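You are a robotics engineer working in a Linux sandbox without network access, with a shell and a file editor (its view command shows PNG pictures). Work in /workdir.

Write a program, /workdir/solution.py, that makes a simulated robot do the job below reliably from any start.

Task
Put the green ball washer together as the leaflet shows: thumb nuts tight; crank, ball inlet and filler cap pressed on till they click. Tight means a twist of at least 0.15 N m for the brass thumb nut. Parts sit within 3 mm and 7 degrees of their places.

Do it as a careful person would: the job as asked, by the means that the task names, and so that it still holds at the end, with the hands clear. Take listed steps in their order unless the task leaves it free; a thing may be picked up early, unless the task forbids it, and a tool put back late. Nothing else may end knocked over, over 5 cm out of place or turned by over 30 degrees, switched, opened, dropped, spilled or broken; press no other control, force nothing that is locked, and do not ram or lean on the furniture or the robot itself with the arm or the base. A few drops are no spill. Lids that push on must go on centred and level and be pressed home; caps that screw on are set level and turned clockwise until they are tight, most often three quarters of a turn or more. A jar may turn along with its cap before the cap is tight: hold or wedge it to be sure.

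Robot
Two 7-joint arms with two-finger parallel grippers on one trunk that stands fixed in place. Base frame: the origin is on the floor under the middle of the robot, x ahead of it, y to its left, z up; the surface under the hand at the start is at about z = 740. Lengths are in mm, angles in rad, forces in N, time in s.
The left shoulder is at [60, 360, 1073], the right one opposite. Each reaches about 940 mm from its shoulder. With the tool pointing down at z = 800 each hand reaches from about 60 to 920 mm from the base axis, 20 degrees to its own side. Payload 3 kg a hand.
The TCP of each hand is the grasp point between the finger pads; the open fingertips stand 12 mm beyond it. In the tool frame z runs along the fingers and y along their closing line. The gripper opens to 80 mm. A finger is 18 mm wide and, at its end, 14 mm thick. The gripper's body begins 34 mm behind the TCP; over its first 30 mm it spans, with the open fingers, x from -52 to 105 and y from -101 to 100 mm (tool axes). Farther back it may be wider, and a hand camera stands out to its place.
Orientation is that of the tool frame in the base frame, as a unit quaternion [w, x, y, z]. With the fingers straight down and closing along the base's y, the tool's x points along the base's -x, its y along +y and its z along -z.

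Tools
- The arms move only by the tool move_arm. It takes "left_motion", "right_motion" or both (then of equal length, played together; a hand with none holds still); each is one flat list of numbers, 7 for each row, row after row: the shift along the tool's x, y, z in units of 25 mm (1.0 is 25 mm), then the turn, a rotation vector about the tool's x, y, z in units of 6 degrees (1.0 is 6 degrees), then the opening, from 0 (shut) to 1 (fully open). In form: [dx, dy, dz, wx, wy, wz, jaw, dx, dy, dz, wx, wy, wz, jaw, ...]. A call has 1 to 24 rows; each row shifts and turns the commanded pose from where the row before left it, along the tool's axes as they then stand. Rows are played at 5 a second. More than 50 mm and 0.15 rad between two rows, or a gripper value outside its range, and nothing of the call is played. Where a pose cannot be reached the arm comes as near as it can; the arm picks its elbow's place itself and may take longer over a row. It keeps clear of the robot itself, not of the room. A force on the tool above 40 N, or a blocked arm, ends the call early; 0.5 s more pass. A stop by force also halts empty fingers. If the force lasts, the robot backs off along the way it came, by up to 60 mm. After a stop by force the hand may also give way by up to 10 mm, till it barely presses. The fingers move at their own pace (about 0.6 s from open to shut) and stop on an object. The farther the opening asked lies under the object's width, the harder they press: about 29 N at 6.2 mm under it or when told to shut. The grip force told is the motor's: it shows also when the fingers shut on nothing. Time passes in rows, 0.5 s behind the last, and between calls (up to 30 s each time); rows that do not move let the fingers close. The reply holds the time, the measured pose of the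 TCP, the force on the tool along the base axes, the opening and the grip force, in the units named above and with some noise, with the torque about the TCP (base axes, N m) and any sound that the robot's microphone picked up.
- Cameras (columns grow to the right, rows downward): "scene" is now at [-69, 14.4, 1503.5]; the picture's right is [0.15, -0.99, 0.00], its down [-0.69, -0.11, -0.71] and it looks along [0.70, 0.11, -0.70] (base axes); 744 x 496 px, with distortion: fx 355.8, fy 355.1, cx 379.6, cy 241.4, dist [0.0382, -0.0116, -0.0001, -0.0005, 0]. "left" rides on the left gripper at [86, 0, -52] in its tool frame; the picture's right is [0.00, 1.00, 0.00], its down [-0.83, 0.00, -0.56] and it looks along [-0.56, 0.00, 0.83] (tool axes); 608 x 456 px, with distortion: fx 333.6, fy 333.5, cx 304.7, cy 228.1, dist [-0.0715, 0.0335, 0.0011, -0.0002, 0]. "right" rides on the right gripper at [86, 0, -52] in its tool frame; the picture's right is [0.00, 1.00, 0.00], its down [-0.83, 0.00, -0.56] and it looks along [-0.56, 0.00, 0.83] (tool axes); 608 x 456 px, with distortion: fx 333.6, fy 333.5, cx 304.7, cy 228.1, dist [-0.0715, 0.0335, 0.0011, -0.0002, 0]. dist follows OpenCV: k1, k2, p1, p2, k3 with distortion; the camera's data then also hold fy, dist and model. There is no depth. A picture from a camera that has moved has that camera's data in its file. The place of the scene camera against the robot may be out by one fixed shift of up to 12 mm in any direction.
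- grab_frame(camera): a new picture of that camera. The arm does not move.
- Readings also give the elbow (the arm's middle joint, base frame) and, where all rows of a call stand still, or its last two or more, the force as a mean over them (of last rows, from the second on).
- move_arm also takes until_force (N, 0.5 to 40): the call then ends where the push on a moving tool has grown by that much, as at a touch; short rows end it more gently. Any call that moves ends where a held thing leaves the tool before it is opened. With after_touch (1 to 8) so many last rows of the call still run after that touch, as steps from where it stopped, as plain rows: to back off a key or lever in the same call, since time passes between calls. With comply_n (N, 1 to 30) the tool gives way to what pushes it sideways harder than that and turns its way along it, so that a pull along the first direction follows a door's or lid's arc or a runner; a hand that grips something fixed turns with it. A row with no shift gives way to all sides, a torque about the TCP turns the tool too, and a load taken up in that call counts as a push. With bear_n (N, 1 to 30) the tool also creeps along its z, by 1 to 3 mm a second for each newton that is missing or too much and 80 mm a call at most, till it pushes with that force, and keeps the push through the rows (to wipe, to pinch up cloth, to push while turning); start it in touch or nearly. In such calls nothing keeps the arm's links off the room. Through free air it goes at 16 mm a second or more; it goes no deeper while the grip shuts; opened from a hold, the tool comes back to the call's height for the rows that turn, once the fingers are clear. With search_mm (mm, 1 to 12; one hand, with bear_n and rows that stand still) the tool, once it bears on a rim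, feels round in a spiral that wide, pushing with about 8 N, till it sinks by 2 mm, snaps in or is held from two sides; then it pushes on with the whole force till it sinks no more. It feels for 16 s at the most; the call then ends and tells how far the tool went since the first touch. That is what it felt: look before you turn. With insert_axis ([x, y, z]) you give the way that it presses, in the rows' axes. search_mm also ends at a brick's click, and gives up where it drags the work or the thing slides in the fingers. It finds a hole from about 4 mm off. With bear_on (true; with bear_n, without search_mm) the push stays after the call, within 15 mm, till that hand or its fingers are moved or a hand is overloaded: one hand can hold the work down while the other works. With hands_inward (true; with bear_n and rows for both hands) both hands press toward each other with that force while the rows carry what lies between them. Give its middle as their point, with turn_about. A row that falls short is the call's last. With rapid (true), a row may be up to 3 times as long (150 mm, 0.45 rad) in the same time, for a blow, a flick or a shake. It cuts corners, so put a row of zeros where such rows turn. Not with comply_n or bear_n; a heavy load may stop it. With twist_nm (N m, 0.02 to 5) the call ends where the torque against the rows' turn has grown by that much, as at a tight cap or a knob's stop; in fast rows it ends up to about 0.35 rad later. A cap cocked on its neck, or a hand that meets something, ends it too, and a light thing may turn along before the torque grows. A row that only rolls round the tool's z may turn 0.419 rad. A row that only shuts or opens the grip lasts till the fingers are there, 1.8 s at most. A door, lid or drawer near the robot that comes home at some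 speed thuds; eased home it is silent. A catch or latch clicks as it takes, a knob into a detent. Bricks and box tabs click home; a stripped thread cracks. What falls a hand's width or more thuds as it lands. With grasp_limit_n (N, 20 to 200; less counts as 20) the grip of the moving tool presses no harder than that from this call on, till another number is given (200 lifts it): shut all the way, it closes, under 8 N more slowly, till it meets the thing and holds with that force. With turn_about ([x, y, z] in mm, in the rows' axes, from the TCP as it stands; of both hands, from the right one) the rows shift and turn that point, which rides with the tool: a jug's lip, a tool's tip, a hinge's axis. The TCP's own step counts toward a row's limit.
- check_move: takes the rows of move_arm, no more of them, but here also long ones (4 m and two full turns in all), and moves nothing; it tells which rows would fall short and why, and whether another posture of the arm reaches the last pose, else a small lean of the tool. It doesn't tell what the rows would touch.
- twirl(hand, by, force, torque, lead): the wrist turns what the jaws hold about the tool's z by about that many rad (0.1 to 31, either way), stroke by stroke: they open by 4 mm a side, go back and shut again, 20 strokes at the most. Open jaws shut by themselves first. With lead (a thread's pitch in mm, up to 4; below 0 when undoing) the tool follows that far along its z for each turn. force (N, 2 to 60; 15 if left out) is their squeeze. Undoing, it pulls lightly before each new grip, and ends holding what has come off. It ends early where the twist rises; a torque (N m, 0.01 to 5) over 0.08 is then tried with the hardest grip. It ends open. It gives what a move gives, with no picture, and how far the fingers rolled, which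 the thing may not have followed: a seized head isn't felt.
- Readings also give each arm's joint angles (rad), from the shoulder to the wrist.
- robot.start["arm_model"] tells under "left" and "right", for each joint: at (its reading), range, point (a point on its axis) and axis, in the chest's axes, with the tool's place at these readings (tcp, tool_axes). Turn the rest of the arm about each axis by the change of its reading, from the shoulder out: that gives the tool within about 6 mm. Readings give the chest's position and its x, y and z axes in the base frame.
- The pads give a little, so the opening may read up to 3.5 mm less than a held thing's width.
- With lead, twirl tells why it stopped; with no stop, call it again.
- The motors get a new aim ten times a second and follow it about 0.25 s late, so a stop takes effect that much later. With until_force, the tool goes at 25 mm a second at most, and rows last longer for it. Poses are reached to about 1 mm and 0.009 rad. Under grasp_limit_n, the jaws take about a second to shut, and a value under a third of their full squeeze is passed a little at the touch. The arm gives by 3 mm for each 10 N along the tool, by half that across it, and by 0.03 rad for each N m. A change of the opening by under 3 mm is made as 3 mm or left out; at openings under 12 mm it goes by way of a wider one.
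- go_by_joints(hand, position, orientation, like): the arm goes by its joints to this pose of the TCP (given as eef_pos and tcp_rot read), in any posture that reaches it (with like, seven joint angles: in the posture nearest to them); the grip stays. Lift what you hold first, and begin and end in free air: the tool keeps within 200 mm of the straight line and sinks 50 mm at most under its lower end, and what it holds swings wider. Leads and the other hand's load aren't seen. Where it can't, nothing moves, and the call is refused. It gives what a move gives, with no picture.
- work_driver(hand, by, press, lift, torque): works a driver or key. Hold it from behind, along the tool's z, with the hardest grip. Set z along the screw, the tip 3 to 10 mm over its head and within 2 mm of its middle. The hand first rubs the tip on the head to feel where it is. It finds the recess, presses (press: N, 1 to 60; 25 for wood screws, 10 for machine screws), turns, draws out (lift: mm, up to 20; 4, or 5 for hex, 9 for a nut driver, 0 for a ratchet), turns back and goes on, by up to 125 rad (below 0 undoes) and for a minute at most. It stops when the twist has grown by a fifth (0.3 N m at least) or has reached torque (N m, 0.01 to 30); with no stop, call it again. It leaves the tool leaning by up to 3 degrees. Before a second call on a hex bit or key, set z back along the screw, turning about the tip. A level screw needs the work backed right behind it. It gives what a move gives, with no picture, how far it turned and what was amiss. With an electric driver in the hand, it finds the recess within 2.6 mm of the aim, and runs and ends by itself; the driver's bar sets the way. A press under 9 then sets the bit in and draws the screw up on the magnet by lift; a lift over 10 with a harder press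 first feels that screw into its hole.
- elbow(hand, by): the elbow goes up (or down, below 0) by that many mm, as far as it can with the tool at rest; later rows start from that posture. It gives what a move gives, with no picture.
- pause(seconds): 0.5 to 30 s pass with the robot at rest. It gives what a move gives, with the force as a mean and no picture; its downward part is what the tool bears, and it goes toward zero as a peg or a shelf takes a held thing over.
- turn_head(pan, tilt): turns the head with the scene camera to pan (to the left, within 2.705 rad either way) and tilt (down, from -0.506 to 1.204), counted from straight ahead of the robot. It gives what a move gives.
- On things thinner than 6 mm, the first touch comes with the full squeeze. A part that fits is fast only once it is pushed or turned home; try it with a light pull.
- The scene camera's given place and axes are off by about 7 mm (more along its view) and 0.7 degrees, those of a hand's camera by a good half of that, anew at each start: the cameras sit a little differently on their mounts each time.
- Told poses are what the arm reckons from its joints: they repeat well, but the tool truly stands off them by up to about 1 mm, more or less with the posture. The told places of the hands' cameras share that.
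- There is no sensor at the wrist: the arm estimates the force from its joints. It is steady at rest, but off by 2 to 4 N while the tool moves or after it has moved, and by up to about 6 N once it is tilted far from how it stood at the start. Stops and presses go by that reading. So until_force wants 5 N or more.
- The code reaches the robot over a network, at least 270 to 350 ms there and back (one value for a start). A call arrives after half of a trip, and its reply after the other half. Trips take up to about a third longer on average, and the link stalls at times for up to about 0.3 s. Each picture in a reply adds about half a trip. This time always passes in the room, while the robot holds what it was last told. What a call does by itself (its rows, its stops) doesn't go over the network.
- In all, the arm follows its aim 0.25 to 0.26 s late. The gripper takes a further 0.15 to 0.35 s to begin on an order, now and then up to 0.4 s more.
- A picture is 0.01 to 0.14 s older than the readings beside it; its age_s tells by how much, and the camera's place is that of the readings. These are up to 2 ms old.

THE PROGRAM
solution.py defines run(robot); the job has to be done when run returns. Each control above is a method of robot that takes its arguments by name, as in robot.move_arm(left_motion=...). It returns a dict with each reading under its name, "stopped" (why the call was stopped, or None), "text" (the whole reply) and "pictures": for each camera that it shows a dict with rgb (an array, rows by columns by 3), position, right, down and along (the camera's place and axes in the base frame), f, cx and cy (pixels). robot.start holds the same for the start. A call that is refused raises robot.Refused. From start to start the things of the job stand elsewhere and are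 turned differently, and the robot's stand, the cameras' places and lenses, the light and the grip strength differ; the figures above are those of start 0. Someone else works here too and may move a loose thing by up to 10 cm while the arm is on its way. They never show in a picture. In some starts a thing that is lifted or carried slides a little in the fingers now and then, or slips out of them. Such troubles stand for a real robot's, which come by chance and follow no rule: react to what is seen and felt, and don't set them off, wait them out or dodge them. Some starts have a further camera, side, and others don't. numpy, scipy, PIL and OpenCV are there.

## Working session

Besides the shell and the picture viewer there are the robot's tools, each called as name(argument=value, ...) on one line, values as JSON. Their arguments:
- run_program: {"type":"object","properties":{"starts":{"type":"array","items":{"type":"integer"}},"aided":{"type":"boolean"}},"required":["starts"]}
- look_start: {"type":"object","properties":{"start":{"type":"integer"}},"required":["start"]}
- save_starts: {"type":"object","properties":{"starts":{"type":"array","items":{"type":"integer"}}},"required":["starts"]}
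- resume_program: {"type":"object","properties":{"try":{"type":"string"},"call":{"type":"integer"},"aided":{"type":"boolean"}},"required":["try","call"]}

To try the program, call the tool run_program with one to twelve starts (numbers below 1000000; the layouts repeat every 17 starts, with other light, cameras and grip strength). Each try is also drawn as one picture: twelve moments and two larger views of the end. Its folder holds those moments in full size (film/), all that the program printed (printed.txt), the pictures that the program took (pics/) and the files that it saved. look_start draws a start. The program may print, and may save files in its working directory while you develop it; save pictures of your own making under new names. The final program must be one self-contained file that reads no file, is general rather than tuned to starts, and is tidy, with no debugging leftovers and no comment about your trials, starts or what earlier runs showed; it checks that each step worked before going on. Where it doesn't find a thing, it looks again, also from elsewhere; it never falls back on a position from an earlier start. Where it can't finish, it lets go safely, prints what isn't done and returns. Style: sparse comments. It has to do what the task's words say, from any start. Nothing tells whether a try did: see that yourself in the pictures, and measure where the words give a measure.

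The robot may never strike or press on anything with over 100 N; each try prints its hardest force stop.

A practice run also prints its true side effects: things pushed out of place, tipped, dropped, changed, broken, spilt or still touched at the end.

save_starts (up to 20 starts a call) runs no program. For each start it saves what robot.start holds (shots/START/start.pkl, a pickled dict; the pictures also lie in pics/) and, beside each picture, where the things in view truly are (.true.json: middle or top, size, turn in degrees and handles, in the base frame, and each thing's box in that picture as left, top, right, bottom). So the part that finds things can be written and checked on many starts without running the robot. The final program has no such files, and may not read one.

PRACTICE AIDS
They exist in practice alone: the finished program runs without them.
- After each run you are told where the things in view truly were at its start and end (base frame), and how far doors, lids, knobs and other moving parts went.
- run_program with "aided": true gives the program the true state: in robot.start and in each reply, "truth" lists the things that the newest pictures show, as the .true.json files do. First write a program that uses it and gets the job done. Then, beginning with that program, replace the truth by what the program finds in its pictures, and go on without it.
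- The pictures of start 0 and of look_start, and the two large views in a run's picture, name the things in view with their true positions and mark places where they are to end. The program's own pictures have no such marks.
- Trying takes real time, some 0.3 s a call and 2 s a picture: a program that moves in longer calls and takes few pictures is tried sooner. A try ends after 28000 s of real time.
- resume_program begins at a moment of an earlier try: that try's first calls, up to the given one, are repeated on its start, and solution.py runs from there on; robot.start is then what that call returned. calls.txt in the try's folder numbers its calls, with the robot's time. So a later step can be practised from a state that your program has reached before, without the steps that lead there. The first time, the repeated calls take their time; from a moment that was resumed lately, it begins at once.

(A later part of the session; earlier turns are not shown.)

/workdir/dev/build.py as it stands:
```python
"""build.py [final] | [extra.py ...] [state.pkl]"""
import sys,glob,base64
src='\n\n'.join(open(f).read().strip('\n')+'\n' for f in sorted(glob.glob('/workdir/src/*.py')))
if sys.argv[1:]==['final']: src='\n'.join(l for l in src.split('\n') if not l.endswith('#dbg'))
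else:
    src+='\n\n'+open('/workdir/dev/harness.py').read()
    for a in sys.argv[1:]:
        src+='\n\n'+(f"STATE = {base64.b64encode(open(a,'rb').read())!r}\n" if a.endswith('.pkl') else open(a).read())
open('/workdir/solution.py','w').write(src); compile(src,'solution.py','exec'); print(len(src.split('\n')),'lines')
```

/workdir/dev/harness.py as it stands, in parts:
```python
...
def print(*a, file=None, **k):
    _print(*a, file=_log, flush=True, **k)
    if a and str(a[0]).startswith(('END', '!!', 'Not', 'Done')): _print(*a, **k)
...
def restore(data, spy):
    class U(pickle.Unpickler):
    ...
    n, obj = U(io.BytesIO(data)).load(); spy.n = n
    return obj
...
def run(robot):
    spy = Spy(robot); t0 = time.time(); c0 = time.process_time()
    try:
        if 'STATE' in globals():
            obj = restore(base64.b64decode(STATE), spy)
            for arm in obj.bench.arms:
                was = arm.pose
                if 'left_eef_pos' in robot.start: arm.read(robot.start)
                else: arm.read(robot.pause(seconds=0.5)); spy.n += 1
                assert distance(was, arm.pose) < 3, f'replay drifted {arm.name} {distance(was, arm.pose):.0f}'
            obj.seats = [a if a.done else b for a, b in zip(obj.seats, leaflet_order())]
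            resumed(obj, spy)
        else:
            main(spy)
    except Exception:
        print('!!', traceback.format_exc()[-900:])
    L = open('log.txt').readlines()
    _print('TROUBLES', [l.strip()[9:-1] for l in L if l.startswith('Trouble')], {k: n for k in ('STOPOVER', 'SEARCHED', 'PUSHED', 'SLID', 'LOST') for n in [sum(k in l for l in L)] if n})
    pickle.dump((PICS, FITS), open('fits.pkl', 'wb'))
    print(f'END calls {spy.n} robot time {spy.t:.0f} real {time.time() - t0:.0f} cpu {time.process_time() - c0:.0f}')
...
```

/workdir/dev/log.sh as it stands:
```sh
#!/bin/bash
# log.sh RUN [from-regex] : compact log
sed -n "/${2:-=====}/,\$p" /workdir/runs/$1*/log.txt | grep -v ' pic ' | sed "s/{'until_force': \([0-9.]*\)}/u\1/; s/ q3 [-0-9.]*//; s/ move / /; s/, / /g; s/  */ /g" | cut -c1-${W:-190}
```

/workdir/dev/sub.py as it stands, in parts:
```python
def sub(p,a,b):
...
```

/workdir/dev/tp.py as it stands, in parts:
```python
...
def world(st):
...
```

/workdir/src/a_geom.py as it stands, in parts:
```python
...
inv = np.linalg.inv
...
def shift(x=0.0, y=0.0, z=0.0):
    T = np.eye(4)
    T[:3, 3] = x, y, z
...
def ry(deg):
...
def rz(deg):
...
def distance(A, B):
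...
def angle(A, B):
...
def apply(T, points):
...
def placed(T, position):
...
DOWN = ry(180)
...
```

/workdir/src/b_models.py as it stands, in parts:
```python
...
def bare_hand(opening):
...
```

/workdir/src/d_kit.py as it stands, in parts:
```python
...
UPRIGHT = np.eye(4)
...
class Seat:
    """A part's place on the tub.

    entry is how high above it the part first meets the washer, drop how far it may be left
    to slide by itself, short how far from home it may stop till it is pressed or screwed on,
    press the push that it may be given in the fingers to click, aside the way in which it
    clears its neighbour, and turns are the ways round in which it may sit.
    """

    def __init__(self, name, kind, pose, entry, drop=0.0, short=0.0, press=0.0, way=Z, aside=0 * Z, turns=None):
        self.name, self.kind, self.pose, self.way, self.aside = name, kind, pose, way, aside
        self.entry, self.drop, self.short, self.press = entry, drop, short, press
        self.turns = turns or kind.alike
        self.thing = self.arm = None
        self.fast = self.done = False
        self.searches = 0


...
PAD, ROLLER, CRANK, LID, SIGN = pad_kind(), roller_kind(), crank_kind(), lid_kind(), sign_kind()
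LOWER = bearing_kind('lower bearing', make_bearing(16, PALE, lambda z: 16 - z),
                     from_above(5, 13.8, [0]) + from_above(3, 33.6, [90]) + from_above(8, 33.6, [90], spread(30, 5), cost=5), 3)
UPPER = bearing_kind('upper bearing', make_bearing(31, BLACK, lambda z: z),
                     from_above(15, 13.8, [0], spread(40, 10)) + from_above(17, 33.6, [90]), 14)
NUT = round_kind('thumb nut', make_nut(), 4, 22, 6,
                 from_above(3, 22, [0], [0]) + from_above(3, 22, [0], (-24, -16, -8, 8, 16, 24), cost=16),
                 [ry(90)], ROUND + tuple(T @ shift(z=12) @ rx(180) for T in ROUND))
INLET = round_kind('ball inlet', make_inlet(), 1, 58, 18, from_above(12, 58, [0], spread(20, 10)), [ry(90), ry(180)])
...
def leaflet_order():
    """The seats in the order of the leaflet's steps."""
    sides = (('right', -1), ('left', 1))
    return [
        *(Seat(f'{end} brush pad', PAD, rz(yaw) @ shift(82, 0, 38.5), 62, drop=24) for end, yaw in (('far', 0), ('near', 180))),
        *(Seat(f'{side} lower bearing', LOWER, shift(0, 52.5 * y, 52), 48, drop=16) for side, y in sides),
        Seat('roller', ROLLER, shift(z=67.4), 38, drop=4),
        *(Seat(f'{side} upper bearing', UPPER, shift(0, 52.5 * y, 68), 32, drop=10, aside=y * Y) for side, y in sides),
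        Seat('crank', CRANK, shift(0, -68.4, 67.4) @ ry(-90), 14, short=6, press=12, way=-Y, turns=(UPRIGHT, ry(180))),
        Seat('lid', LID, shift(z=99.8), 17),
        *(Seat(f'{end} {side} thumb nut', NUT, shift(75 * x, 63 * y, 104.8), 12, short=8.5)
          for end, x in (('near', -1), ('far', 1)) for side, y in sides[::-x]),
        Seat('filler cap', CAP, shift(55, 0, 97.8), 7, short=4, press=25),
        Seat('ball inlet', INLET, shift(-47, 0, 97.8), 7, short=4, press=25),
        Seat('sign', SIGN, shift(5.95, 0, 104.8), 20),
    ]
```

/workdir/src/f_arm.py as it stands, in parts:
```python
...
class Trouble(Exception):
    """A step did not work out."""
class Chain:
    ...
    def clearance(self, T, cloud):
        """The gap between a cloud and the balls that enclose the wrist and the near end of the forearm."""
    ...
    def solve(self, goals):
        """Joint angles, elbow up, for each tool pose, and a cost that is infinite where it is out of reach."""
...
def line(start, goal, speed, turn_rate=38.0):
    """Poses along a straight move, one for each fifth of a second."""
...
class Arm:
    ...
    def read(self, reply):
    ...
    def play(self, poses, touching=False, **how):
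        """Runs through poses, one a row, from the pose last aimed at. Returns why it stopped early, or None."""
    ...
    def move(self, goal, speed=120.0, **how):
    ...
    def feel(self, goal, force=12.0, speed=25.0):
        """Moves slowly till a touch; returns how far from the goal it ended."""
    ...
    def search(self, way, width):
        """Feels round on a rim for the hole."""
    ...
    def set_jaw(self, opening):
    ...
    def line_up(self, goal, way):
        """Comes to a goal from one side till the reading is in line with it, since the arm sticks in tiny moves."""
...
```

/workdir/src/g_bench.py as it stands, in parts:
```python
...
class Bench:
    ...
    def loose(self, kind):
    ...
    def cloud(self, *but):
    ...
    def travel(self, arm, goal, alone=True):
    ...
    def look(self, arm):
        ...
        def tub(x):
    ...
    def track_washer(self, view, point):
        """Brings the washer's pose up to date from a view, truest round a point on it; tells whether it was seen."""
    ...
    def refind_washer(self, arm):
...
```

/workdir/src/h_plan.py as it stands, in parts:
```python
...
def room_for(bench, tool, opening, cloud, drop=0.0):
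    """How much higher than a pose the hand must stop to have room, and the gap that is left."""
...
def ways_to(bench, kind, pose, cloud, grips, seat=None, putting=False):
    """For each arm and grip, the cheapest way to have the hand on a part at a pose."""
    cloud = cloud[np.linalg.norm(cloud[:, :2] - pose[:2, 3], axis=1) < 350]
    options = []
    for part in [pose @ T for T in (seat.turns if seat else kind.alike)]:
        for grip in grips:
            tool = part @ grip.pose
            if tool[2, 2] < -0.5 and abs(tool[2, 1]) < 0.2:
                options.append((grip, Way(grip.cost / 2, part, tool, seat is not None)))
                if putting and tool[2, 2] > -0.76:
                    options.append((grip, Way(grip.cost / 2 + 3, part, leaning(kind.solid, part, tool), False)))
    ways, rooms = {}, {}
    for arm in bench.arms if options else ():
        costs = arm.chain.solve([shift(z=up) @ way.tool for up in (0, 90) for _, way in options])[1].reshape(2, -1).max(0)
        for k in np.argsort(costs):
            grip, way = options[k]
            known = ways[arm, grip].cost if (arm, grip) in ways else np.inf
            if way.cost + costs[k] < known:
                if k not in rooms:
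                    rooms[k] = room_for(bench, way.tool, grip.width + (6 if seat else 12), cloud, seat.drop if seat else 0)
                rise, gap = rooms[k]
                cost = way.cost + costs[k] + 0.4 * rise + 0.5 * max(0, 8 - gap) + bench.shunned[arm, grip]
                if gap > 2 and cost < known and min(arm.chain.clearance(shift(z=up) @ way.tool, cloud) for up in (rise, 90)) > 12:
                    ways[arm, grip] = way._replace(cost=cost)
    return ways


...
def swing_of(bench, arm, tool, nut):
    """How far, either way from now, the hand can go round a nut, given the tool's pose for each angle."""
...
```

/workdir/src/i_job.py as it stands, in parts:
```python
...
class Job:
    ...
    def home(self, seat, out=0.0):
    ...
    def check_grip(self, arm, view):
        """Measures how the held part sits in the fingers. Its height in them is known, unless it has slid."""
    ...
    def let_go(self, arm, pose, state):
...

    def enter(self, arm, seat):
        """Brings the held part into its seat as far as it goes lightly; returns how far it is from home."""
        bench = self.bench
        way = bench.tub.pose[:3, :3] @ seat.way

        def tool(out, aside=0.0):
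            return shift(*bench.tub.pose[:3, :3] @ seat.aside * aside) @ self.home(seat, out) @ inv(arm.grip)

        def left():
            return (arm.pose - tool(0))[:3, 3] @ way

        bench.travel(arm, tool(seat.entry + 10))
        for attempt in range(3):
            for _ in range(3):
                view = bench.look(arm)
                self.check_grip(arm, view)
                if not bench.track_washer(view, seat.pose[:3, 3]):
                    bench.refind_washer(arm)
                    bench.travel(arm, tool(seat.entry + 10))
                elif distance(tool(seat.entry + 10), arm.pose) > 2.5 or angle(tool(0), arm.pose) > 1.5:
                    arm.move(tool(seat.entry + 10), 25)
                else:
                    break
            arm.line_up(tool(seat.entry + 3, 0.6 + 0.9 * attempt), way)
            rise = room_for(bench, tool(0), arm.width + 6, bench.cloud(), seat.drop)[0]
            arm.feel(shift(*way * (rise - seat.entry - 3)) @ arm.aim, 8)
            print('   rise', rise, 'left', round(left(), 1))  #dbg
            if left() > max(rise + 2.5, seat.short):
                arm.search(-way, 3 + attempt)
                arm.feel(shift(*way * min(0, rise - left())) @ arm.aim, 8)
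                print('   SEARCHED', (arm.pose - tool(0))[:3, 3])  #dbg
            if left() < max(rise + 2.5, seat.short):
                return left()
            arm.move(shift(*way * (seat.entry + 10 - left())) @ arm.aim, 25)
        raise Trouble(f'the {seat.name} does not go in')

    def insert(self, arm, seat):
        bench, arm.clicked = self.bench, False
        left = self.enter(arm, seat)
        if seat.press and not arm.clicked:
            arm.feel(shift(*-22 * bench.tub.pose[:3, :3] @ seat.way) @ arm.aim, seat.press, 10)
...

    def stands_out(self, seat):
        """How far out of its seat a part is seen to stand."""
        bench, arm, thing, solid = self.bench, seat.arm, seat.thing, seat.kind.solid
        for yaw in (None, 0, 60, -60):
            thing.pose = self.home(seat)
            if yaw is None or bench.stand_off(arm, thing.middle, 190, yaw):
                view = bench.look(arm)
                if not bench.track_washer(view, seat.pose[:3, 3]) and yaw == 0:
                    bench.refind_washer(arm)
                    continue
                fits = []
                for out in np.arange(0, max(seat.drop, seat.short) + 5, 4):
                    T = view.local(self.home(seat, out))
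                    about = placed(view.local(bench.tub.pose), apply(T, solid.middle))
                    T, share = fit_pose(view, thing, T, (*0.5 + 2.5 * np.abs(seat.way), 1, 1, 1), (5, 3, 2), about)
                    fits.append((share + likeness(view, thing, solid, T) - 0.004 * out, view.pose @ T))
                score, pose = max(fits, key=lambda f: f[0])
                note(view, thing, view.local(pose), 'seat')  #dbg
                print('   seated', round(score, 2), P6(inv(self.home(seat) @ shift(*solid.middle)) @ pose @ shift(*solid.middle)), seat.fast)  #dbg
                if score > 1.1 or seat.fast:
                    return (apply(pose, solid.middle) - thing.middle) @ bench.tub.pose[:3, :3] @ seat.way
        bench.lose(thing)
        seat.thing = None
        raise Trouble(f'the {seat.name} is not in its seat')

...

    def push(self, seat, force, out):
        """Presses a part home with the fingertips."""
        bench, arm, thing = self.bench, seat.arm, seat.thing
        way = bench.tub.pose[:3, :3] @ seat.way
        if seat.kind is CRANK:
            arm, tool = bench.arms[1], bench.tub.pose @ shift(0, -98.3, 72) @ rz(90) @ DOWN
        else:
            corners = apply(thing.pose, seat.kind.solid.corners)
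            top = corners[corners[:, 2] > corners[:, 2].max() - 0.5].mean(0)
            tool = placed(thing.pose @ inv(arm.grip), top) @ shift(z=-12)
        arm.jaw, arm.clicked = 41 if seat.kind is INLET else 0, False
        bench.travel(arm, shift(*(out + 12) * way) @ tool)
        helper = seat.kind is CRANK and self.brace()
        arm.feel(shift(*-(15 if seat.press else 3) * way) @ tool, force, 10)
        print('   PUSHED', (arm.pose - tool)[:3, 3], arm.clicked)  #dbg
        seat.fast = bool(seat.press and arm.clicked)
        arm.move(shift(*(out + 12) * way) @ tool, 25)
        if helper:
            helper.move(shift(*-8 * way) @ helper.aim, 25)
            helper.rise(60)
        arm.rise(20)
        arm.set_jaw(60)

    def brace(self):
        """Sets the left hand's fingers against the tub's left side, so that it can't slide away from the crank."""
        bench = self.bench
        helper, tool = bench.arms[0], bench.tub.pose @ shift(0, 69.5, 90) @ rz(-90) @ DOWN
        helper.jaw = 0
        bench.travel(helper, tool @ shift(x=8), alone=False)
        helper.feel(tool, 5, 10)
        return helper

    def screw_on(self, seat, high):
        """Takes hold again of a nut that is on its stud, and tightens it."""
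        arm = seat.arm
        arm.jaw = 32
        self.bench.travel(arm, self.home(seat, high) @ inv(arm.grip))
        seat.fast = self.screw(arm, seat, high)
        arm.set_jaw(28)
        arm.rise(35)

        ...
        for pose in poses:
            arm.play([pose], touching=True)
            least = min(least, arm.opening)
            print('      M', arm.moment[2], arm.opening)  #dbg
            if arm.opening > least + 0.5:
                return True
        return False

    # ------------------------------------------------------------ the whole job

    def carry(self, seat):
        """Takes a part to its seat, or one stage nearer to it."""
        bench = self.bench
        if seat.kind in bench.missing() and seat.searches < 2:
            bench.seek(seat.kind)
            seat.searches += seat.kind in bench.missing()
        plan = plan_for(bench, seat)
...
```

```bash
cd /workdir; cat dev/sub.py; python3 - <<'E'
exec(open('/workdir/dev/sub.py').read())
sub('d','''    entry is how high above it the part first meets the washer, drop how far it may be left
    to slide by itself, short how far from home it may stop till it is pressed or screwed on,
    press the push that it may be given in the fingers to click, aside the way in which it
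    clears its neighbour, and turns are the ways round in which it may sit.
    """

    def __init__(self, name, kind, pose, entry, drop=0.0, short=0.0, press=0.0, way=Z, aside=0 * Z, turns=None):
        self.name, self.kind, self.pose, self.way, self.aside = name, kind, pose, way, aside
''','''    entry is how high above it the part first meets the washer, drop how far it may be left
    to slide by itself, short how far from home it may stop till it is pressed or screwed on,
    press tells whether it must click, asides are the offsets with which to try it in turn,
    and turns are the ways round in which it may sit.
    """

    def __init__(self, name, kind, pose, entry, drop=0.0, short=0.0, press=False, way=Z, asides=(0 * Z,) * 3, turns=None):
        self.name, self.kind, self.pose, self.way, self.asides = name, kind, pose, way, asides
''')
sub('d','''        *(Seat(f'{end} brush pad', PAD, rz(yaw) @ shift(82, 0, 38.5), 62, drop=24) for end, yaw in (('far', 0), ('near', 180))),
        *(Seat(f'{side} lower bearing', LOWER, shift(0, 52.5 * y, 52), 48, drop=16) for side, y in sides),
        Seat('roller', ROLLER, shift(z=67.4), 38, drop=4),
        *(Seat(f'{side} upper bearing', UPPER, shift(0, 52.5 * y, 68), 32, drop=10, aside=y * Y) for side, y in sides),
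        Seat('crank', CRANK, shift(0, -68.4, 67.4) @ ry(-90), 14, short=6, press=12, way=-Y, turns=(UPRIGHT, ry(180))),
''','''        *(Seat(f'{end} brush pad', PAD, rz(yaw) @ shift(81.3, 0, 38.5), 62, drop=24) for end, yaw in (('far', 0), ('near', 180))),
        *(Seat(f'{side} lower bearing', LOWER, shift(-0.4, 52.5 * y, 52), 48, drop=16) for side, y in sides),
        Seat('roller', ROLLER, shift(z=67.4), 38, drop=4, asides=np.outer((0, 1.3, -1.3, 2.5, -2.5), Y)),
        *(Seat(f'{side} upper bearing', UPPER, shift(-0.4, 52.5 * y, 68), 32, drop=10, asides=np.outer((0.5, 1.4, 2.3), y * Y))
          for side, y in sides),
        Seat('crank', CRANK, shift(0, -68.4, 67.4) @ ry(-90), 14, short=6, press=True, way=-Y, turns=(UPRIGHT, ry(180))),
''')
sub('d','''7, short=4, press=25),
        Seat('ball inlet', INLET, shift(-47, 0, 97.8), 7, short=4, press=25),''','''7, short=4, press=True),
        Seat('ball inlet', INLET, shift(-47, 0, 97.8), 7, short=4, press=True),''')
sub('h','''    for arm in bench.arms if options else ():
''','''    arms = bench.arms[1:] if seat and kind is CRANK else bench.arms
    for arm in arms if options else ():
''')
s=open('/workdir/src/i_job.py').read()
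a=s.index('    def enter(self'); b=s.index('    def stands_out(')
s=s[:a]+'''    def enter(self, arm, seat):
        """Brings the held part into its seat as far as it goes lightly; returns how far it is from home."""
        bench = self.bench
        way = bench.tub.pose[:3, :3] @ seat.way

        def tool(out, aside=0 * Z):
            return shift(*bench.tub.pose[:3, :3] @ aside) @ self.home(seat, out) @ inv(arm.grip)

        def left():
            return (arm.pose - tool(0))[:3, 3] @ way

        bench.travel(arm, tool(seat.entry + 10))
        for attempt, aside in enumerate(seat.asides):
            for _ in range(3):
                view = bench.look(arm)
                self.check_grip(arm, view)
                if not bench.track_washer(view, seat.pose[:3, 3]):
                    bench.refind_washer(arm)
                    bench.travel(arm, tool(seat.entry + 10))
                elif distance(tool(seat.entry + 10), arm.pose) > 2.5 or angle(tool(0), arm.pose) > 1.5:
                    arm.move(tool(seat.entry + 10), 25)
                else:
                    break
            arm.line_up(tool(seat.entry + 3, aside), way)
            rise = max(room_for(bench, tool(0), arm.width + 6, bench.cloud(), seat.drop)[0], min(1, seat.drop))
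            goal = shift(*way * (rise - seat.entry - 3)) @ arm.aim
            near = shift(*9 * way) @ goal
            arm.play(line(arm.aim, near, 25) + line(near, goal, 10), touching=True, until_force=8)
            print('   rise', rise, 'left', round(left(), 1))  #dbg
            # The roller rests on the light bearings, which must not be leant on.
            if left() > max(rise + 2.5, seat.short) and seat.kind is not ROLLER:
                arm.search(-way, 3 + attempt)
                print('   SEARCHED', (arm.pose - tool(0))[:3, 3])  #dbg
                arm.feel(shift(*way * (rise - left())) @ arm.aim, 8, 10)
            if left() < max(rise + 2.5, seat.short):
                return left()
            arm.move(shift(*way * (seat.entry + 10 - left())) @ arm.aim, 25)
        raise Trouble(f'the {seat.name} does not go in')

    def insert(self, arm, seat):
        bench, arm.clicked = self.bench, False
        left = self.enter(arm, seat)
        if seat.kind is CRANK and not arm.clicked:
            self.squeeze_on(arm)
        elif seat.press and not arm.clicked:
            arm.feel(shift(z=-22) @ arm.aim, 25, 10)
            print('   pressed', (arm.pose @ arm.grip - self.home(seat))[:3, 3], arm.clicked)  #dbg
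        seat.thing, seat.arm, seat.fast = arm.held, arm, seat.press and arm.clicked
        self.let_go(arm, self.home(seat), 'seated')
        if seat.kind is NUT and arm.pose[2, 2] < -0.998:
            seat.fast = self.screw(arm, seat, left)
        arm.set_jaw(arm.width + 6)
        arm.rise(seat.entry + 25 - left)

    def squeeze_on(self, arm):
        """Presses the held crank on while the left hand backs the far end of the axle, so that the tub stays."""
        bench, helper = self.bench, self.bench.arms[0]
        way = bench.tub.pose[:3, 1]
        back = bench.tub.pose @ shift(0, 61, 67.4) @ rz(90) @ ry(35) @ DOWN @ shift(-9, 0, -12)
        helper.jaw = 0
        bench.travel(helper, shift(*9 * way) @ back, alone=False)
        helper.feel(shift(*-3 * way) @ back, 5, 8)
        for force in (16, 25, 33):
            if not arm.clicked:
                arm.feel(shift(*24 * way) @ arm.aim, force, 6)
                print('   pressed', force, (inv(bench.tub.pose) @ arm.pose @ arm.grip)[:3, 3], arm.clicked)  #dbg
        helper.move(shift(*9 * way) @ helper.aim, 25)
        helper.rise(70)
        if not arm.clicked:
            arm.feel(shift(*-28 * way) @ arm.aim, 30)
            raise Trouble('the crank does not click')

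'''+s[b:]
a=s.index('    def push(self'); b=s.index('    # ------------------------------------------------------------ the whole job')
s=s[:a]+'''    def push(self, seat, force, out):
        """Presses a part home with the fingertips."""
        arm, thing = seat.arm, seat.thing
        corners = apply(thing.pose, seat.kind.solid.corners)
        top = corners[corners[:, 2] > corners[:, 2].max() - 0.5].mean(0)
        tool = placed(thing.pose @ inv(arm.grip), top) @ shift(z=-12)
        arm.jaw, arm.clicked = 41 if seat.kind is INLET else 0, False
        self.bench.travel(arm, shift(z=out + 12) @ tool)
        arm.feel(shift(z=-15 if seat.press else 0) @ tool, force, 10)
        print('   PUSHED', (arm.pose - tool)[:3, 3], arm.clicked)  #dbg
        seat.fast = seat.press and arm.clicked
        arm.rise(out + 32)
        arm.set_jaw(60)

    def screw_on(self, seat, high):
        """Takes hold of a nut that is on its stud, with the hand that suits best, and tightens it."""
        bench = self.bench
        ways = ways_to(bench, NUT, self.home(seat), bench.cloud(seat.thing), NUT.grips, seat)
        (arm, _), way = min(ways.items(), key=lambda item: item[1].cost)
        seat.arm, arm.jaw, arm.grip = arm, 32, inv(way.tool) @ self.home(seat)
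        bench.travel(arm, shift(z=high + 18) @ way.tool)
        bench.track_washer(bench.look(arm), seat.pose[:3, 3])
        arm.feel(self.home(seat, high) @ inv(arm.grip), 8)
        seat.fast = self.screw(arm, seat, high)
        arm.set_jaw(28)
        arm.rise(35)

    def screw(self, arm, seat, high):
        """Turns a nut down its stud, stroke by stroke; tells whether it got tight."""
        nut = arm.pose @ arm.grip
        axis, start = shift(*nut[:3, 3]), placed(arm.pose, (*arm.pose[:2, 3], (self.home(seat) @ inv(arm.grip))[2, 3]))

        def tool(turned, down):
            return shift(z=max(high - down, 1)) @ axis @ rz(turned) @ inv(axis) @ start

        def stroke(stop, step, lead):
            turns = np.linspace(now, stop, 1 + int(np.ceil(abs(stop - now) / step)))
            return [tool(turned, down + lead * (now - turned) / 360) for turned in turns]

        first, last = swing_of(self.bench, arm, lambda turned: tool(turned, high), seat.thing)
        print('   swing', first, last)  #dbg
        now, down, pries = 0, 0.0, 0
        while down < high + 3 and first - last >= 50 and pries < 2:
            if now - last < min(90, first - last):
                arm.jaw = 30
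                if arm.play([arm.aim] + stroke(first, 21, 0)[1:], touching=True, rapid=True):
                    break
                now = first
            arm.jaw, stop = 0, last
            if down < high:
                stop = max(last, now - 360 * (high + 0.1 - down))
                if arm.play([arm.aim] + stroke(stop, 21, 1)[1:], touching=True, rapid=True) or arm.opening < 15:
                    break
            else:
                pries += self.count_pries(arm, stroke(stop, 11, 1), 2 - pries)
            now, down = stop, down + (now - stop) / 360
        return pries == 2

    @staticmethod
    def count_pries(arm, poses, most):
        """Turns on in small steps. Once a nut holds out against the full grip, each of its corners pries the fingers apart."""
        least, pries = np.inf, 0
        for pose in poses:
            if pries < most:
                arm.play([pose], touching=True, rapid=True)
                print('      M', arm.moment[2], arm.opening)  #dbg
                pries, least = (pries + 1, arm.opening) if arm.opening > least + 0.5 else (pries, min(least, arm.opening))
        return pries

'''+s[b:]
s=s.replace("if score > 1.1 or seat.fast:","if score > 1.25 or seat.fast:")
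open('/workdir/src/i_job.py','w').write(s)
E
cat > dev/q7.py <<'E'
exec(open('/workdir/dev/tp.py').read().split("if __name__")[0])
for st in range(17):
    j=world(st); b=j.bench
    for seat in j.seats[:7]:
        t=b.loose(seat.kind)[:1]
        if t: t[0].pose,t[0].state=b.tub.pose@seat.pose,'seated'
    back = b.tub.pose @ shift(0, 70, 67.4) @ rz(90) @ ry(35) @ DOWN @ shift(-9, 0, -12)
    arm=b.arms[0]
    print(st, arm.chain.solve([back,shift(z=90)@back])[1].round(1), room_for(b,back,0,b.cloud()), round(arm.chain.clearance(back,b.cloud())), round(bare_hand(0).clearance(shift(y=-12)@back,b.cloud(*[t for t in b.things if t.state!='loose']),740)))
E
export OMP_NUM_THREADS=1 OPENBLAS_NUM_THREADS=1; python3 dev/build.py; python3 dev/names.py; python3 dev/q7.py
```

```text
def sub(p,a,b):
    p='/workdir/src/'+[f for f in __import__('os').listdir('/workdir/src') if f.startswith(p)][0] if len(p)==1 else p
    s=open(p).read(); assert s.count(a)>=1,(p,a); open(p,'w').write(s.replace(a,b))
2100 lines
undefined STATE in run
never used ['hard', 'joints', 'os', 'persistent_id', 'persistent_load', 'run', 'truth']
unknown attrs ['_replace', 'colour', 'stop']
0 [2.7 2.6] (np.float64(0.0), np.float32(8.59469)) 115 25
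1 [2.7 2.6] (np.float64(0.0), np.float32(8.59469)) 115 25
2 [2.7 2.6] (np.float64(0.0), np.float32(8.59469)) 115 25
3 [2.7 2.6] (np.float64(0.0), np.float32(8.59469)) 115 25
4 [2.7 2.6] (np.float64(0.0), np.float32(8.59469)) 115 25
5 [2.7 2.6] (np.float64(0.0), np.float32(8.59469)) 115 25
6 [2.7 2.6] (np.float64(0.0), np.float32(8.59469)) 115 25
7 [2.5 2.5] (np.float64(0.0), np.float32(8.594716)) 114 25
8 [2.7 2.6] (np.float64(0.0), np.float32(8.59469)) 115 25
9 [2.5 2.5] (np.float64(0.0), np.float32(8.594716)) 114 25
10 [2.7 2.6] (np.float64(0.0), np.float32(8.59469)) 115 25
11 [2.7 2.6] (np.float64(0.0), np.float32(8.59469)) 115 25
12 [2.5 2.5] (np.float64(0.0), np.float32(8.594716)) 114 25
13 [2.7 2.6] (np.float64(0.0), np.float32(8.59469)) 115 25
14 [2.5 2.5] (np.float64(0.0), np.float32(8.594716)) 194 25
15 [2.7 2.6] (np.float64(0.0), np.float32(8.59469)) 115 25
16 [2.7 2.6] (np.float64(0.0), np.float32(8.59469)) 115 25
```

```bash
cd /workdir; python3 - <<'E'
s=open('dev/build.py').read()
s=s.replace('''f"STATE = {base64.b64encode(open(a,'rb').read())!r}\\n"''','''f"STATE = globals().get('STATE', []) + [{base64.b64encode(open(a,'rb').read())!r}]\\n"''')
open('dev/build.py','w').write(s)
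s=open('dev/harness.py').read()
s=s.replace('''            obj = restore(base64.b64decode(STATE), spy)
''','''            now = robot.start if 'left_eef_pos' in robot.start else None
            gap = lambda d: sum(np.linalg.norm(a.pose[:3, 3] - now[a.name + '_eef_pos']) for a in restore(base64.b64decode(d), spy).bench.arms)
            obj = restore(base64.b64decode(min(STATE, key=gap) if now else STATE[0]), spy)
''')
open('dev/harness.py','w').write(s)
E
echo "SEATS=(0,8)" > /tmp/s8.py; python3 dev/build.py /tmp/s8.py runs/027_start105/state_0182_s6.pkl runs/027_start104/state_0223_s6.pkl runs/027_start107/state_0232_s6.pkl; sed -n 180,184p runs/027_start105/calls.txt | cut -c1-150
```

```text
2114 lines
180 413.0 s move_arm
181 415.6 s move_arm
182 415.9 s grab_frame
183 421.8 s move_arm
184 426.0 s move_arm
```

resume_program(try="027_start105", call=182)

```text
start 105: the program ran to its end; ended at 484 s after 30 calls; force stops 0; side effects: none; picture: runs/028_start105/film.png
truly, at the start (base frame, mm): blue brush pad middle [775.0, 264.0, 770.0], turned -105.0 degrees; white lower bearing middle [781.0, -70.0, 748.0], turned -118.0 degrees; black upper bearing middle [639.0, -186.0, 756.0], turned -111.0 degrees; blue brush pad middle [820.0, 325.0, 770.0], turned -93.0 degrees; white lower bearing middle [694.0, -204.0, 748.0], turned -79.0 degrees; black upper bearing middle [717.0, -258.0, 756.0], turned -64.0 degrees; cream brush roller middle [792.0, -183.0, 772.0], turned 5.0 degrees; green washer lid middle [649.0, 236.0, 752.0], turned -87.0 degrees; white flag sign middle [883.0, 338.0, 780.0], turned -105.0 degrees; red-handled crank middle [584.0, -96.0, 750.0], turned 17.0 degrees; brass thumb nut middle [576.0, -217.0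, 746.0], turned -118.0 degrees; brass thumb nut middle [618.0, -325.0, 746.0], turned -89.0 degrees; brass thumb nut middle [670.0, -124.0, 746.0], turned -110.0 degrees; brass thumb nut middle [640.0, -269.0, 746.0], turned -70.0 degrees; yellow ball inlet middle [612.0, 393.0, 755.0], turned -97.0 degrees; blue filler cap middle [775.0, 402.0, 750.0], turned -92.0 degrees
truly, at the end (base frame, mm): blue brush pad middle [643.0, 50.0, 809.0], turned 89.0 degrees; white lower bearing middle [719.0, 101.0, 800.0], turned 89.0 degrees; black upper bearing middle [719.0, 101.0, 824.0], turned -91.0 degrees; blue brush pad middle [794.0, 48.0, 809.0], turned -91.0 degrees; white lower bearing middle [718.0, -4.0, 800.0], turned -91.0 degrees; black upper bearing middle [718.0, -4.0, 824.0], turned -91.0 degrees; cream brush roller middle [718.0, 39.0, 807.0], turned 179.0 degrees; green washer lid middle [649.0, 236.0, 752.0], turned -87.0 degrees; white flag sign middle [883.0, 338.0, 780.0], turned -105.0 degrees; red-handled crank middle [717.0, -47.0, 786.0], turned 29.0 degrees; brass thumb nut middle [576.0, -217.0, 746.0], turned -118.0 degrees; brass thumb nut middle [618.0, -325.0, 746.0], turned -89.0 degrees; brass thumb nut middle [670.0, -124.0, 746.0], turned -110.0 degrees; brass thumb nut middle [640.0, -269.0, 746.0], turned -70.0 degrees; yellow ball inlet middle [612.0, 393.0, 755.0], turned -97.0 degrees; blue filler cap middle [775.0, 402.0, 750.0], turned -92.0 degrees
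Not fitted ['lid', 'near right thumb nut', 'near left thumb nut', 'far left thumb nut', 'far right thumb nut', 'filler cap', 'ball inlet', 'sign'] unsure []
TROUBLES [] {}
END calls 212 robot time 483 real 92 cpu 1
```

```bash
cd /workdir; W=210 dev/log.sh 028 '===== crank' | tail -32
```

```text
 #188 433s r n1 [607.5 -101.7 754.6] F[0.2 -0.8 0.1] o18.5 g39.3 
 fit crank [-0.0 -0.7 0.1 | -0.1 0.1 0.0] share 0.71 like 0.56
 #190 437s r n12 [607.4 -101.8 865.8] F[0.9 -0.9 -0.7] o18.5 g39.0 
 fit crank [0.0 -0.1 -0.1 | 0.1 -0.1 0.2] share 0.79 like 0.67
 #192 439s r n7 [759.0 -84.1 854.6] F[-0.9 -2.1 -0.7] o18.5 g38.8 
 #193 442s r n9 [759.1 -84.4 811.6] F[1.2 -0.1 -0.7] o18.5 g39.8 u12.0 
 fit crank [0.0 -0.1 -0.1 | 0.1 0.0 0.2] share 0.90 like 0.75
 washer [-1.51 3.21 -0.2 ] [0.78]
 #195 444s r n1 [757.0 -80.7 811.3] F[1.8 -2.0 -0.8] o18.5 g39.1 
 fit crank [-0.0 -0.0 -0.0 | 0.0 0.1 0.1] share 0.92 like 0.75
 washer [-0.23 0.18 -0.12] [0.86]
 #197 445s r n2 [756.8 -74.1 811.1] F[0.1 -2.1 -1.0] o18.5 g38.7 
 #198 446s r n3 [756.7 -74.2 812.2] F[0.0 -1.4 0.4] o18.5 g38.6 
 #199 448s r n3 [756.9 -74.2 812.1] F[-0.3 -2.2 -0.5] o18.5 g39.3 
 #200 450s r n7 [757.9 -59.7 811.6] F[0.4 -6.3 -1.2] o18.5 g39.1 u8 
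 rise 0.0 left 2.9
 #201 454s l n16 [718.4 136.1 869.0] F[1.0 1.8 1.5] o0.0 g29.8 
 #202 458s l n12 [719.1 136.2 813.0] F[-0.1 0.0 1.2] o0.0 g30.9 u12.0 
 #203 460s l n8 [719.1 125.9 812.7] F[0.5 4.6 0.7] o0.0 g30.4 u5 
 #204 463s r n20 [761.0 -57.2 812.1] F[-0.4 -3.9 -0.3] o18.5 g38.8 u16 heard: snap stopped in row 11 (right hand): TOUCH
 pressed 16 [ 3.41 -69.35 67.3 ] True
 #205 464s l n2 [719.2 135.2 812.9] F[2.2 -0.9 1.3] o0.0 g30.1 
 #206 467s l n10 [719.0 135.5 882.9] F[-0.3 0.2 1.0] o0.0 g30.7 
 #207 469s r n1 [761.1 -56.5 812.0] F[-0.3 -0.1 -0.5] o25.4 g0.1 
 #208 471s r n8 [761.4 -55.8 849.0] F[1.6 -1.7 -3.1] o25.4 g0.1 
 washer [ 1.15 -1.73 0.17] [0.67]
 seated 0.41 [-0.0 -1.4 -0.1 | 0.0 -0.2 0.2] True
 #210 477s l n21 [429.2 469.4 1020.5] F[0.7 0.1 0.0] o0.0 g30.3 
 #211 482s r n24 [434.0 -461.3 1017.5] F[0.0 -0.1 -2.2] o25.4 g0.0 
 #212 483s r n1 [428.9 -469.1 1019.9] F[0.5 0.2 -0.1] o25.4 g0.0 
Not fitted ['lid' 'near right thumb nut' 'near left thumb nut' 'far left thumb nut' 'far right thumb nut' 'filler cap' 'ball inlet' 'sign'] unsure []
END calls 212 robot time 483 real 92 cpu 1
```

resume_program(try="027_start104", call=223)

```text
start 104: the program ran to its end; ended at 606 s after 30 calls; force stops 0; side effects: none; picture: runs/029_start104/film.png
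truly, at the start (base frame, mm): blue brush pad middle [777.0, 226.0, 770.0], turned -106.0 degrees; white lower bearing middle [674.0, -106.0, 748.0], turned -86.0 degrees; black upper bearing middle [808.0, -116.0, 756.0], turned -107.0 degrees; blue brush pad middle [840.0, 238.0, 770.0], turned -106.0 degrees; white lower bearing middle [822.0, -74.0, 748.0], turned -56.0 degrees; black upper bearing middle [662.0, -205.0, 756.0], turned -94.0 degrees; cream brush roller middle [800.0, -221.0, 772.0], turned -11.0 degrees; green washer lid middle [647.0, 237.0, 752.0], turned -94.0 degrees; white flag sign middle [895.0, 401.0, 780.0], turned -121.0 degrees; red-handled crank middle [594.0, -93.0, 750.0], turned 26.0 degrees; brass thumb nut middle [586.0, -218.0, 746.0], turned -95.0 degrees; brass thumb nut middle [570.0, -275.0, 746.0], turned -108.0 degrees; brass thumb nut middle [557.0, -179.0, 746.0], turned -96.0 degrees; brass thumb nut middle [638.0, -266.0, 746.0], turned -101.0 degrees; yellow ball inlet middle [560.0, 406.0, 755.0], turned -100.0 degrees; blue filler cap middle [719.0, 402.0, 750.0], turned -123.0 degrees
truly, at the end (base frame, mm): blue brush pad middle [796.0, 50.0, 809.0], turned -90.0 degrees; white lower bearing middle [720.0, -3.0, 800.0], turned -90.0 degrees; black upper bearing middle [720.0, 102.0, 824.0], turned -90.0 degrees; blue brush pad middle [644.0, 50.0, 809.0], turned 90.0 degrees; white lower bearing middle [720.0, 102.0, 800.0], turned -90.0 degrees; black upper bearing middle [720.0, -3.0, 824.0], turned -90.0 degrees; cream brush roller middle [721.0, 39.0, 807.0], turned 180.0 degrees; green washer lid middle [647.0, 237.0, 752.0], turned -94.0 degrees; white flag sign middle [895.0, 401.0, 780.0], turned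 -121.0 degrees; red-handled crank middle [720.0, -46.0, 786.0], turned 179.0 degrees; brass thumb nut middle [586.0, -218.0, 746.0], turned -95.0 degrees; brass thumb nut middle [570.0, -275.0, 746.0], turned -108.0 degrees; brass thumb nut middle [557.0, -179.0, 746.0], turned -96.0 degrees; brass thumb nut middle [638.0, -266.0, 746.0], turned -101.0 degrees; yellow ball inlet middle [560.0, 406.0, 755.0], turned -100.0 degrees; blue filler cap middle [719.0, 402.0, 750.0], turned -123.0 degrees
Not fitted ['lid', 'near right thumb nut', 'near left thumb nut', 'far left thumb nut', 'far right thumb nut', 'filler cap', 'ball inlet', 'sign'] unsure []
TROUBLES [] {'SEARCHED': 1}
END calls 253 robot time 606 real 122 cpu 1
```

resume_program(try="027_start107", call=232)

```text
start 107: the program ran to its end; ended at 619 s after 29 calls; force stops 0; side effects: none; picture: runs/030_start107/film.png
truly, at the start (base frame, mm): blue brush pad middle [804.0, 170.0, 770.0], turned -121.0 degrees; white lower bearing middle [726.0, -82.0, 748.0], turned -83.0 degrees; black upper bearing middle [785.0, -235.0, 756.0], turned -112.0 degrees; blue brush pad middle [790.0, 262.0, 770.0], turned -116.0 degrees; white lower bearing middle [701.0, -182.0, 748.0], turned -93.0 degrees; black upper bearing middle [747.0, -332.0, 756.0], turned -83.0 degrees; cream brush roller middle [845.0, -127.0, 772.0], turned -23.0 degrees; green washer lid middle [625.0, 217.0, 752.0], turned -87.0 degrees; white flag sign middle [916.0, 258.0, 780.0], turned -84.0 degrees; red-handled crank middle [622.0, -72.0, 750.0], turned -16.0 degrees; brass thumb nut middle [584.0, -215.0, 746.0], turned -101.0 degrees; brass thumb nut middle [647.0, -330.0, 746.0], turned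 -94.0 degrees; brass thumb nut middle [649.0, -170.0, 746.0], turned -53.0 degrees; brass thumb nut middle [540.0, -126.0, 746.0], turned -98.0 degrees; yellow ball inlet middle [630.0, 347.0, 755.0], turned -83.0 degrees; blue filler cap middle [778.0, 358.0, 750.0], turned -95.0 degrees
truly, at the end (base frame, mm): blue brush pad middle [645.0, 50.0, 809.0], turned 90.0 degrees; white lower bearing middle [720.0, 102.0, 800.0], turned -90.0 degrees; black upper bearing middle [720.0, 102.0, 824.0], turned 90.0 degrees; blue brush pad middle [796.0, 50.0, 809.0], turned -90.0 degrees; white lower bearing middle [720.0, -3.0, 800.0], turned -90.0 degrees; black upper bearing middle [720.0, -3.0, 824.0], turned -91.0 degrees; cream brush roller middle [720.0, 40.0, 807.0], turned -180.0 degrees; green washer lid middle [625.0, 217.0, 752.0], turned -87.0 degrees; white flag sign middle [916.0, 258.0, 780.0], turned -84.0 degrees; red-handled crank middle [721.0, -45.0, 786.0], turned 171.0 degrees; brass thumb nut middle [584.0, -215.0, 746.0], turned -101.0 degrees; brass thumb nut middle [647.0, -330.0, 746.0], turned -94.0 degrees; brass thumb nut middle [649.0, -170.0, 746.0], turned -53.0 degrees; brass thumb nut middle [540.0, -126.0, 746.0], turned -98.0 degrees; yellow ball inlet middle [630.0, 347.0, 755.0], turned -83.0 degrees; blue filler cap middle [778.0, 358.0, 750.0], turned -95.0 degrees
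Not fitted ['lid', 'near right thumb nut', 'near left thumb nut', 'far left thumb nut', 'far right thumb nut', 'filler cap', 'ball inlet', 'sign'] unsure []
TROUBLES [] {}
END calls 261 robot time 618 real 99 cpu 1
```

```bash
cd /workdir; for r in 029 030; do W=210 dev/log.sh $r '===== crank' | grep -A12 'rise 0' | grep -v 'washer'; done; python3 dev/show.py 028 194 196 209w
```

```text
 rise 0.0 left 10.7
 #240 569s r n3 [765.8 -58.0 813.0] F[-2.5 -2.2 -2.0] o18.6 g32.4 {'bear_n': 8 'search_mm': 3 'insert_axis': [-0.9998739218291968 0.006412234650727459 0.014526654559328141]} the right tool went since the first 
 SEARCHED [2.1 3.24 1.07]
 #241 571s r n2 [765.2 -60.8 813.2] F[-1.1 -0.2 -1.0] o18.6 g31.7 u8 
 #242 575s l n16 [722.7 131.8 868.2] F[-1.1 2.0 2.1] o0.0 g25.7 
 #243 578s l n12 [722.1 131.0 812.0] F[-2.2 0.2 2.7] o0.0 g25.2 u12.0 
 #244 581s l n8 [723.2 123.4 811.9] F[0.0 0.9 2.1] o0.0 g25.1 u5 stopped in row 8 (left hand): TOUCH
 #245 585s r n21 [765.5 -56.0 812.0] F[-3.2 -3.5 1.0] o18.6 g32.0 u16 heard: snap stopped in row 16 (right hand): TOUCH
 pressed 16 [ 0.53 -64.44 67.85] True
 #246 586s l n2 [722.4 135.0 812.6] F[-0.5 0.5 2.1] o0.0 g24.9 
 #247 589s l n10 [722.6 135.5 882.4] F[-1.5 -1.6 0.9] o0.0 g25.4 
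 #248 590s r n1 [765.2 -54.8 812.8] F[-0.8 0.1 1.9] o25.4 g0.2 
 #249 593s r n8 [765.4 -55.0 851.8] F[-0.9 -0.8 0.4] o25.4 g0.2 
 rise 0.0 left 0.2
 #250 588s l n16 [720.9 132.7 869.5] F[0.7 1.3 1.0] o0.0 g22.6 
 #251 592s l n12 [721.1 132.4 812.7] F[-0.7 2.3 0.7] o0.0 g22.6 u12.0 
 #252 594s l n8 [721.6 124.0 813.3] F[-0.3 3.5 0.2] o0.0 g22.6 u5 stopped in row 8 (left hand): TOUCH
 #253 598s r n21 [763.8 -55.4 811.8] F[-0.9 -4.8 0.2] o18.7 g29.1 u16 heard: snap stopped in row 16 (right hand): TOUCH
 pressed 16 [ 1.29 -64.74 66.6 ] True
 #254 600s l n2 [721.5 136.6 812.2] F[-0.3 2.1 0.2] o0.0 g22.1 
 #255 602s l n10 [721.4 135.7 883.1] F[0.5 2.1 0.0] o0.0 g22.7 
 #256 604s r n1 [762.8 -54.2 812.5] F[1.7 -0.4 1.0] o25.6 g0.0 
 #257 606s r n8 [763.0 -54.7 851.0] F[-0.7 -0.6 0.5] o25.6 g0.0 
 seated 0.35 [-0.5 -0.5 -0.9 | -0.7 -0.9 0.5] True
 #259 612s l n21 [429.5 471.0 1020.5] F[0.9 1.1 0.8] o0.0 g22.6 
```

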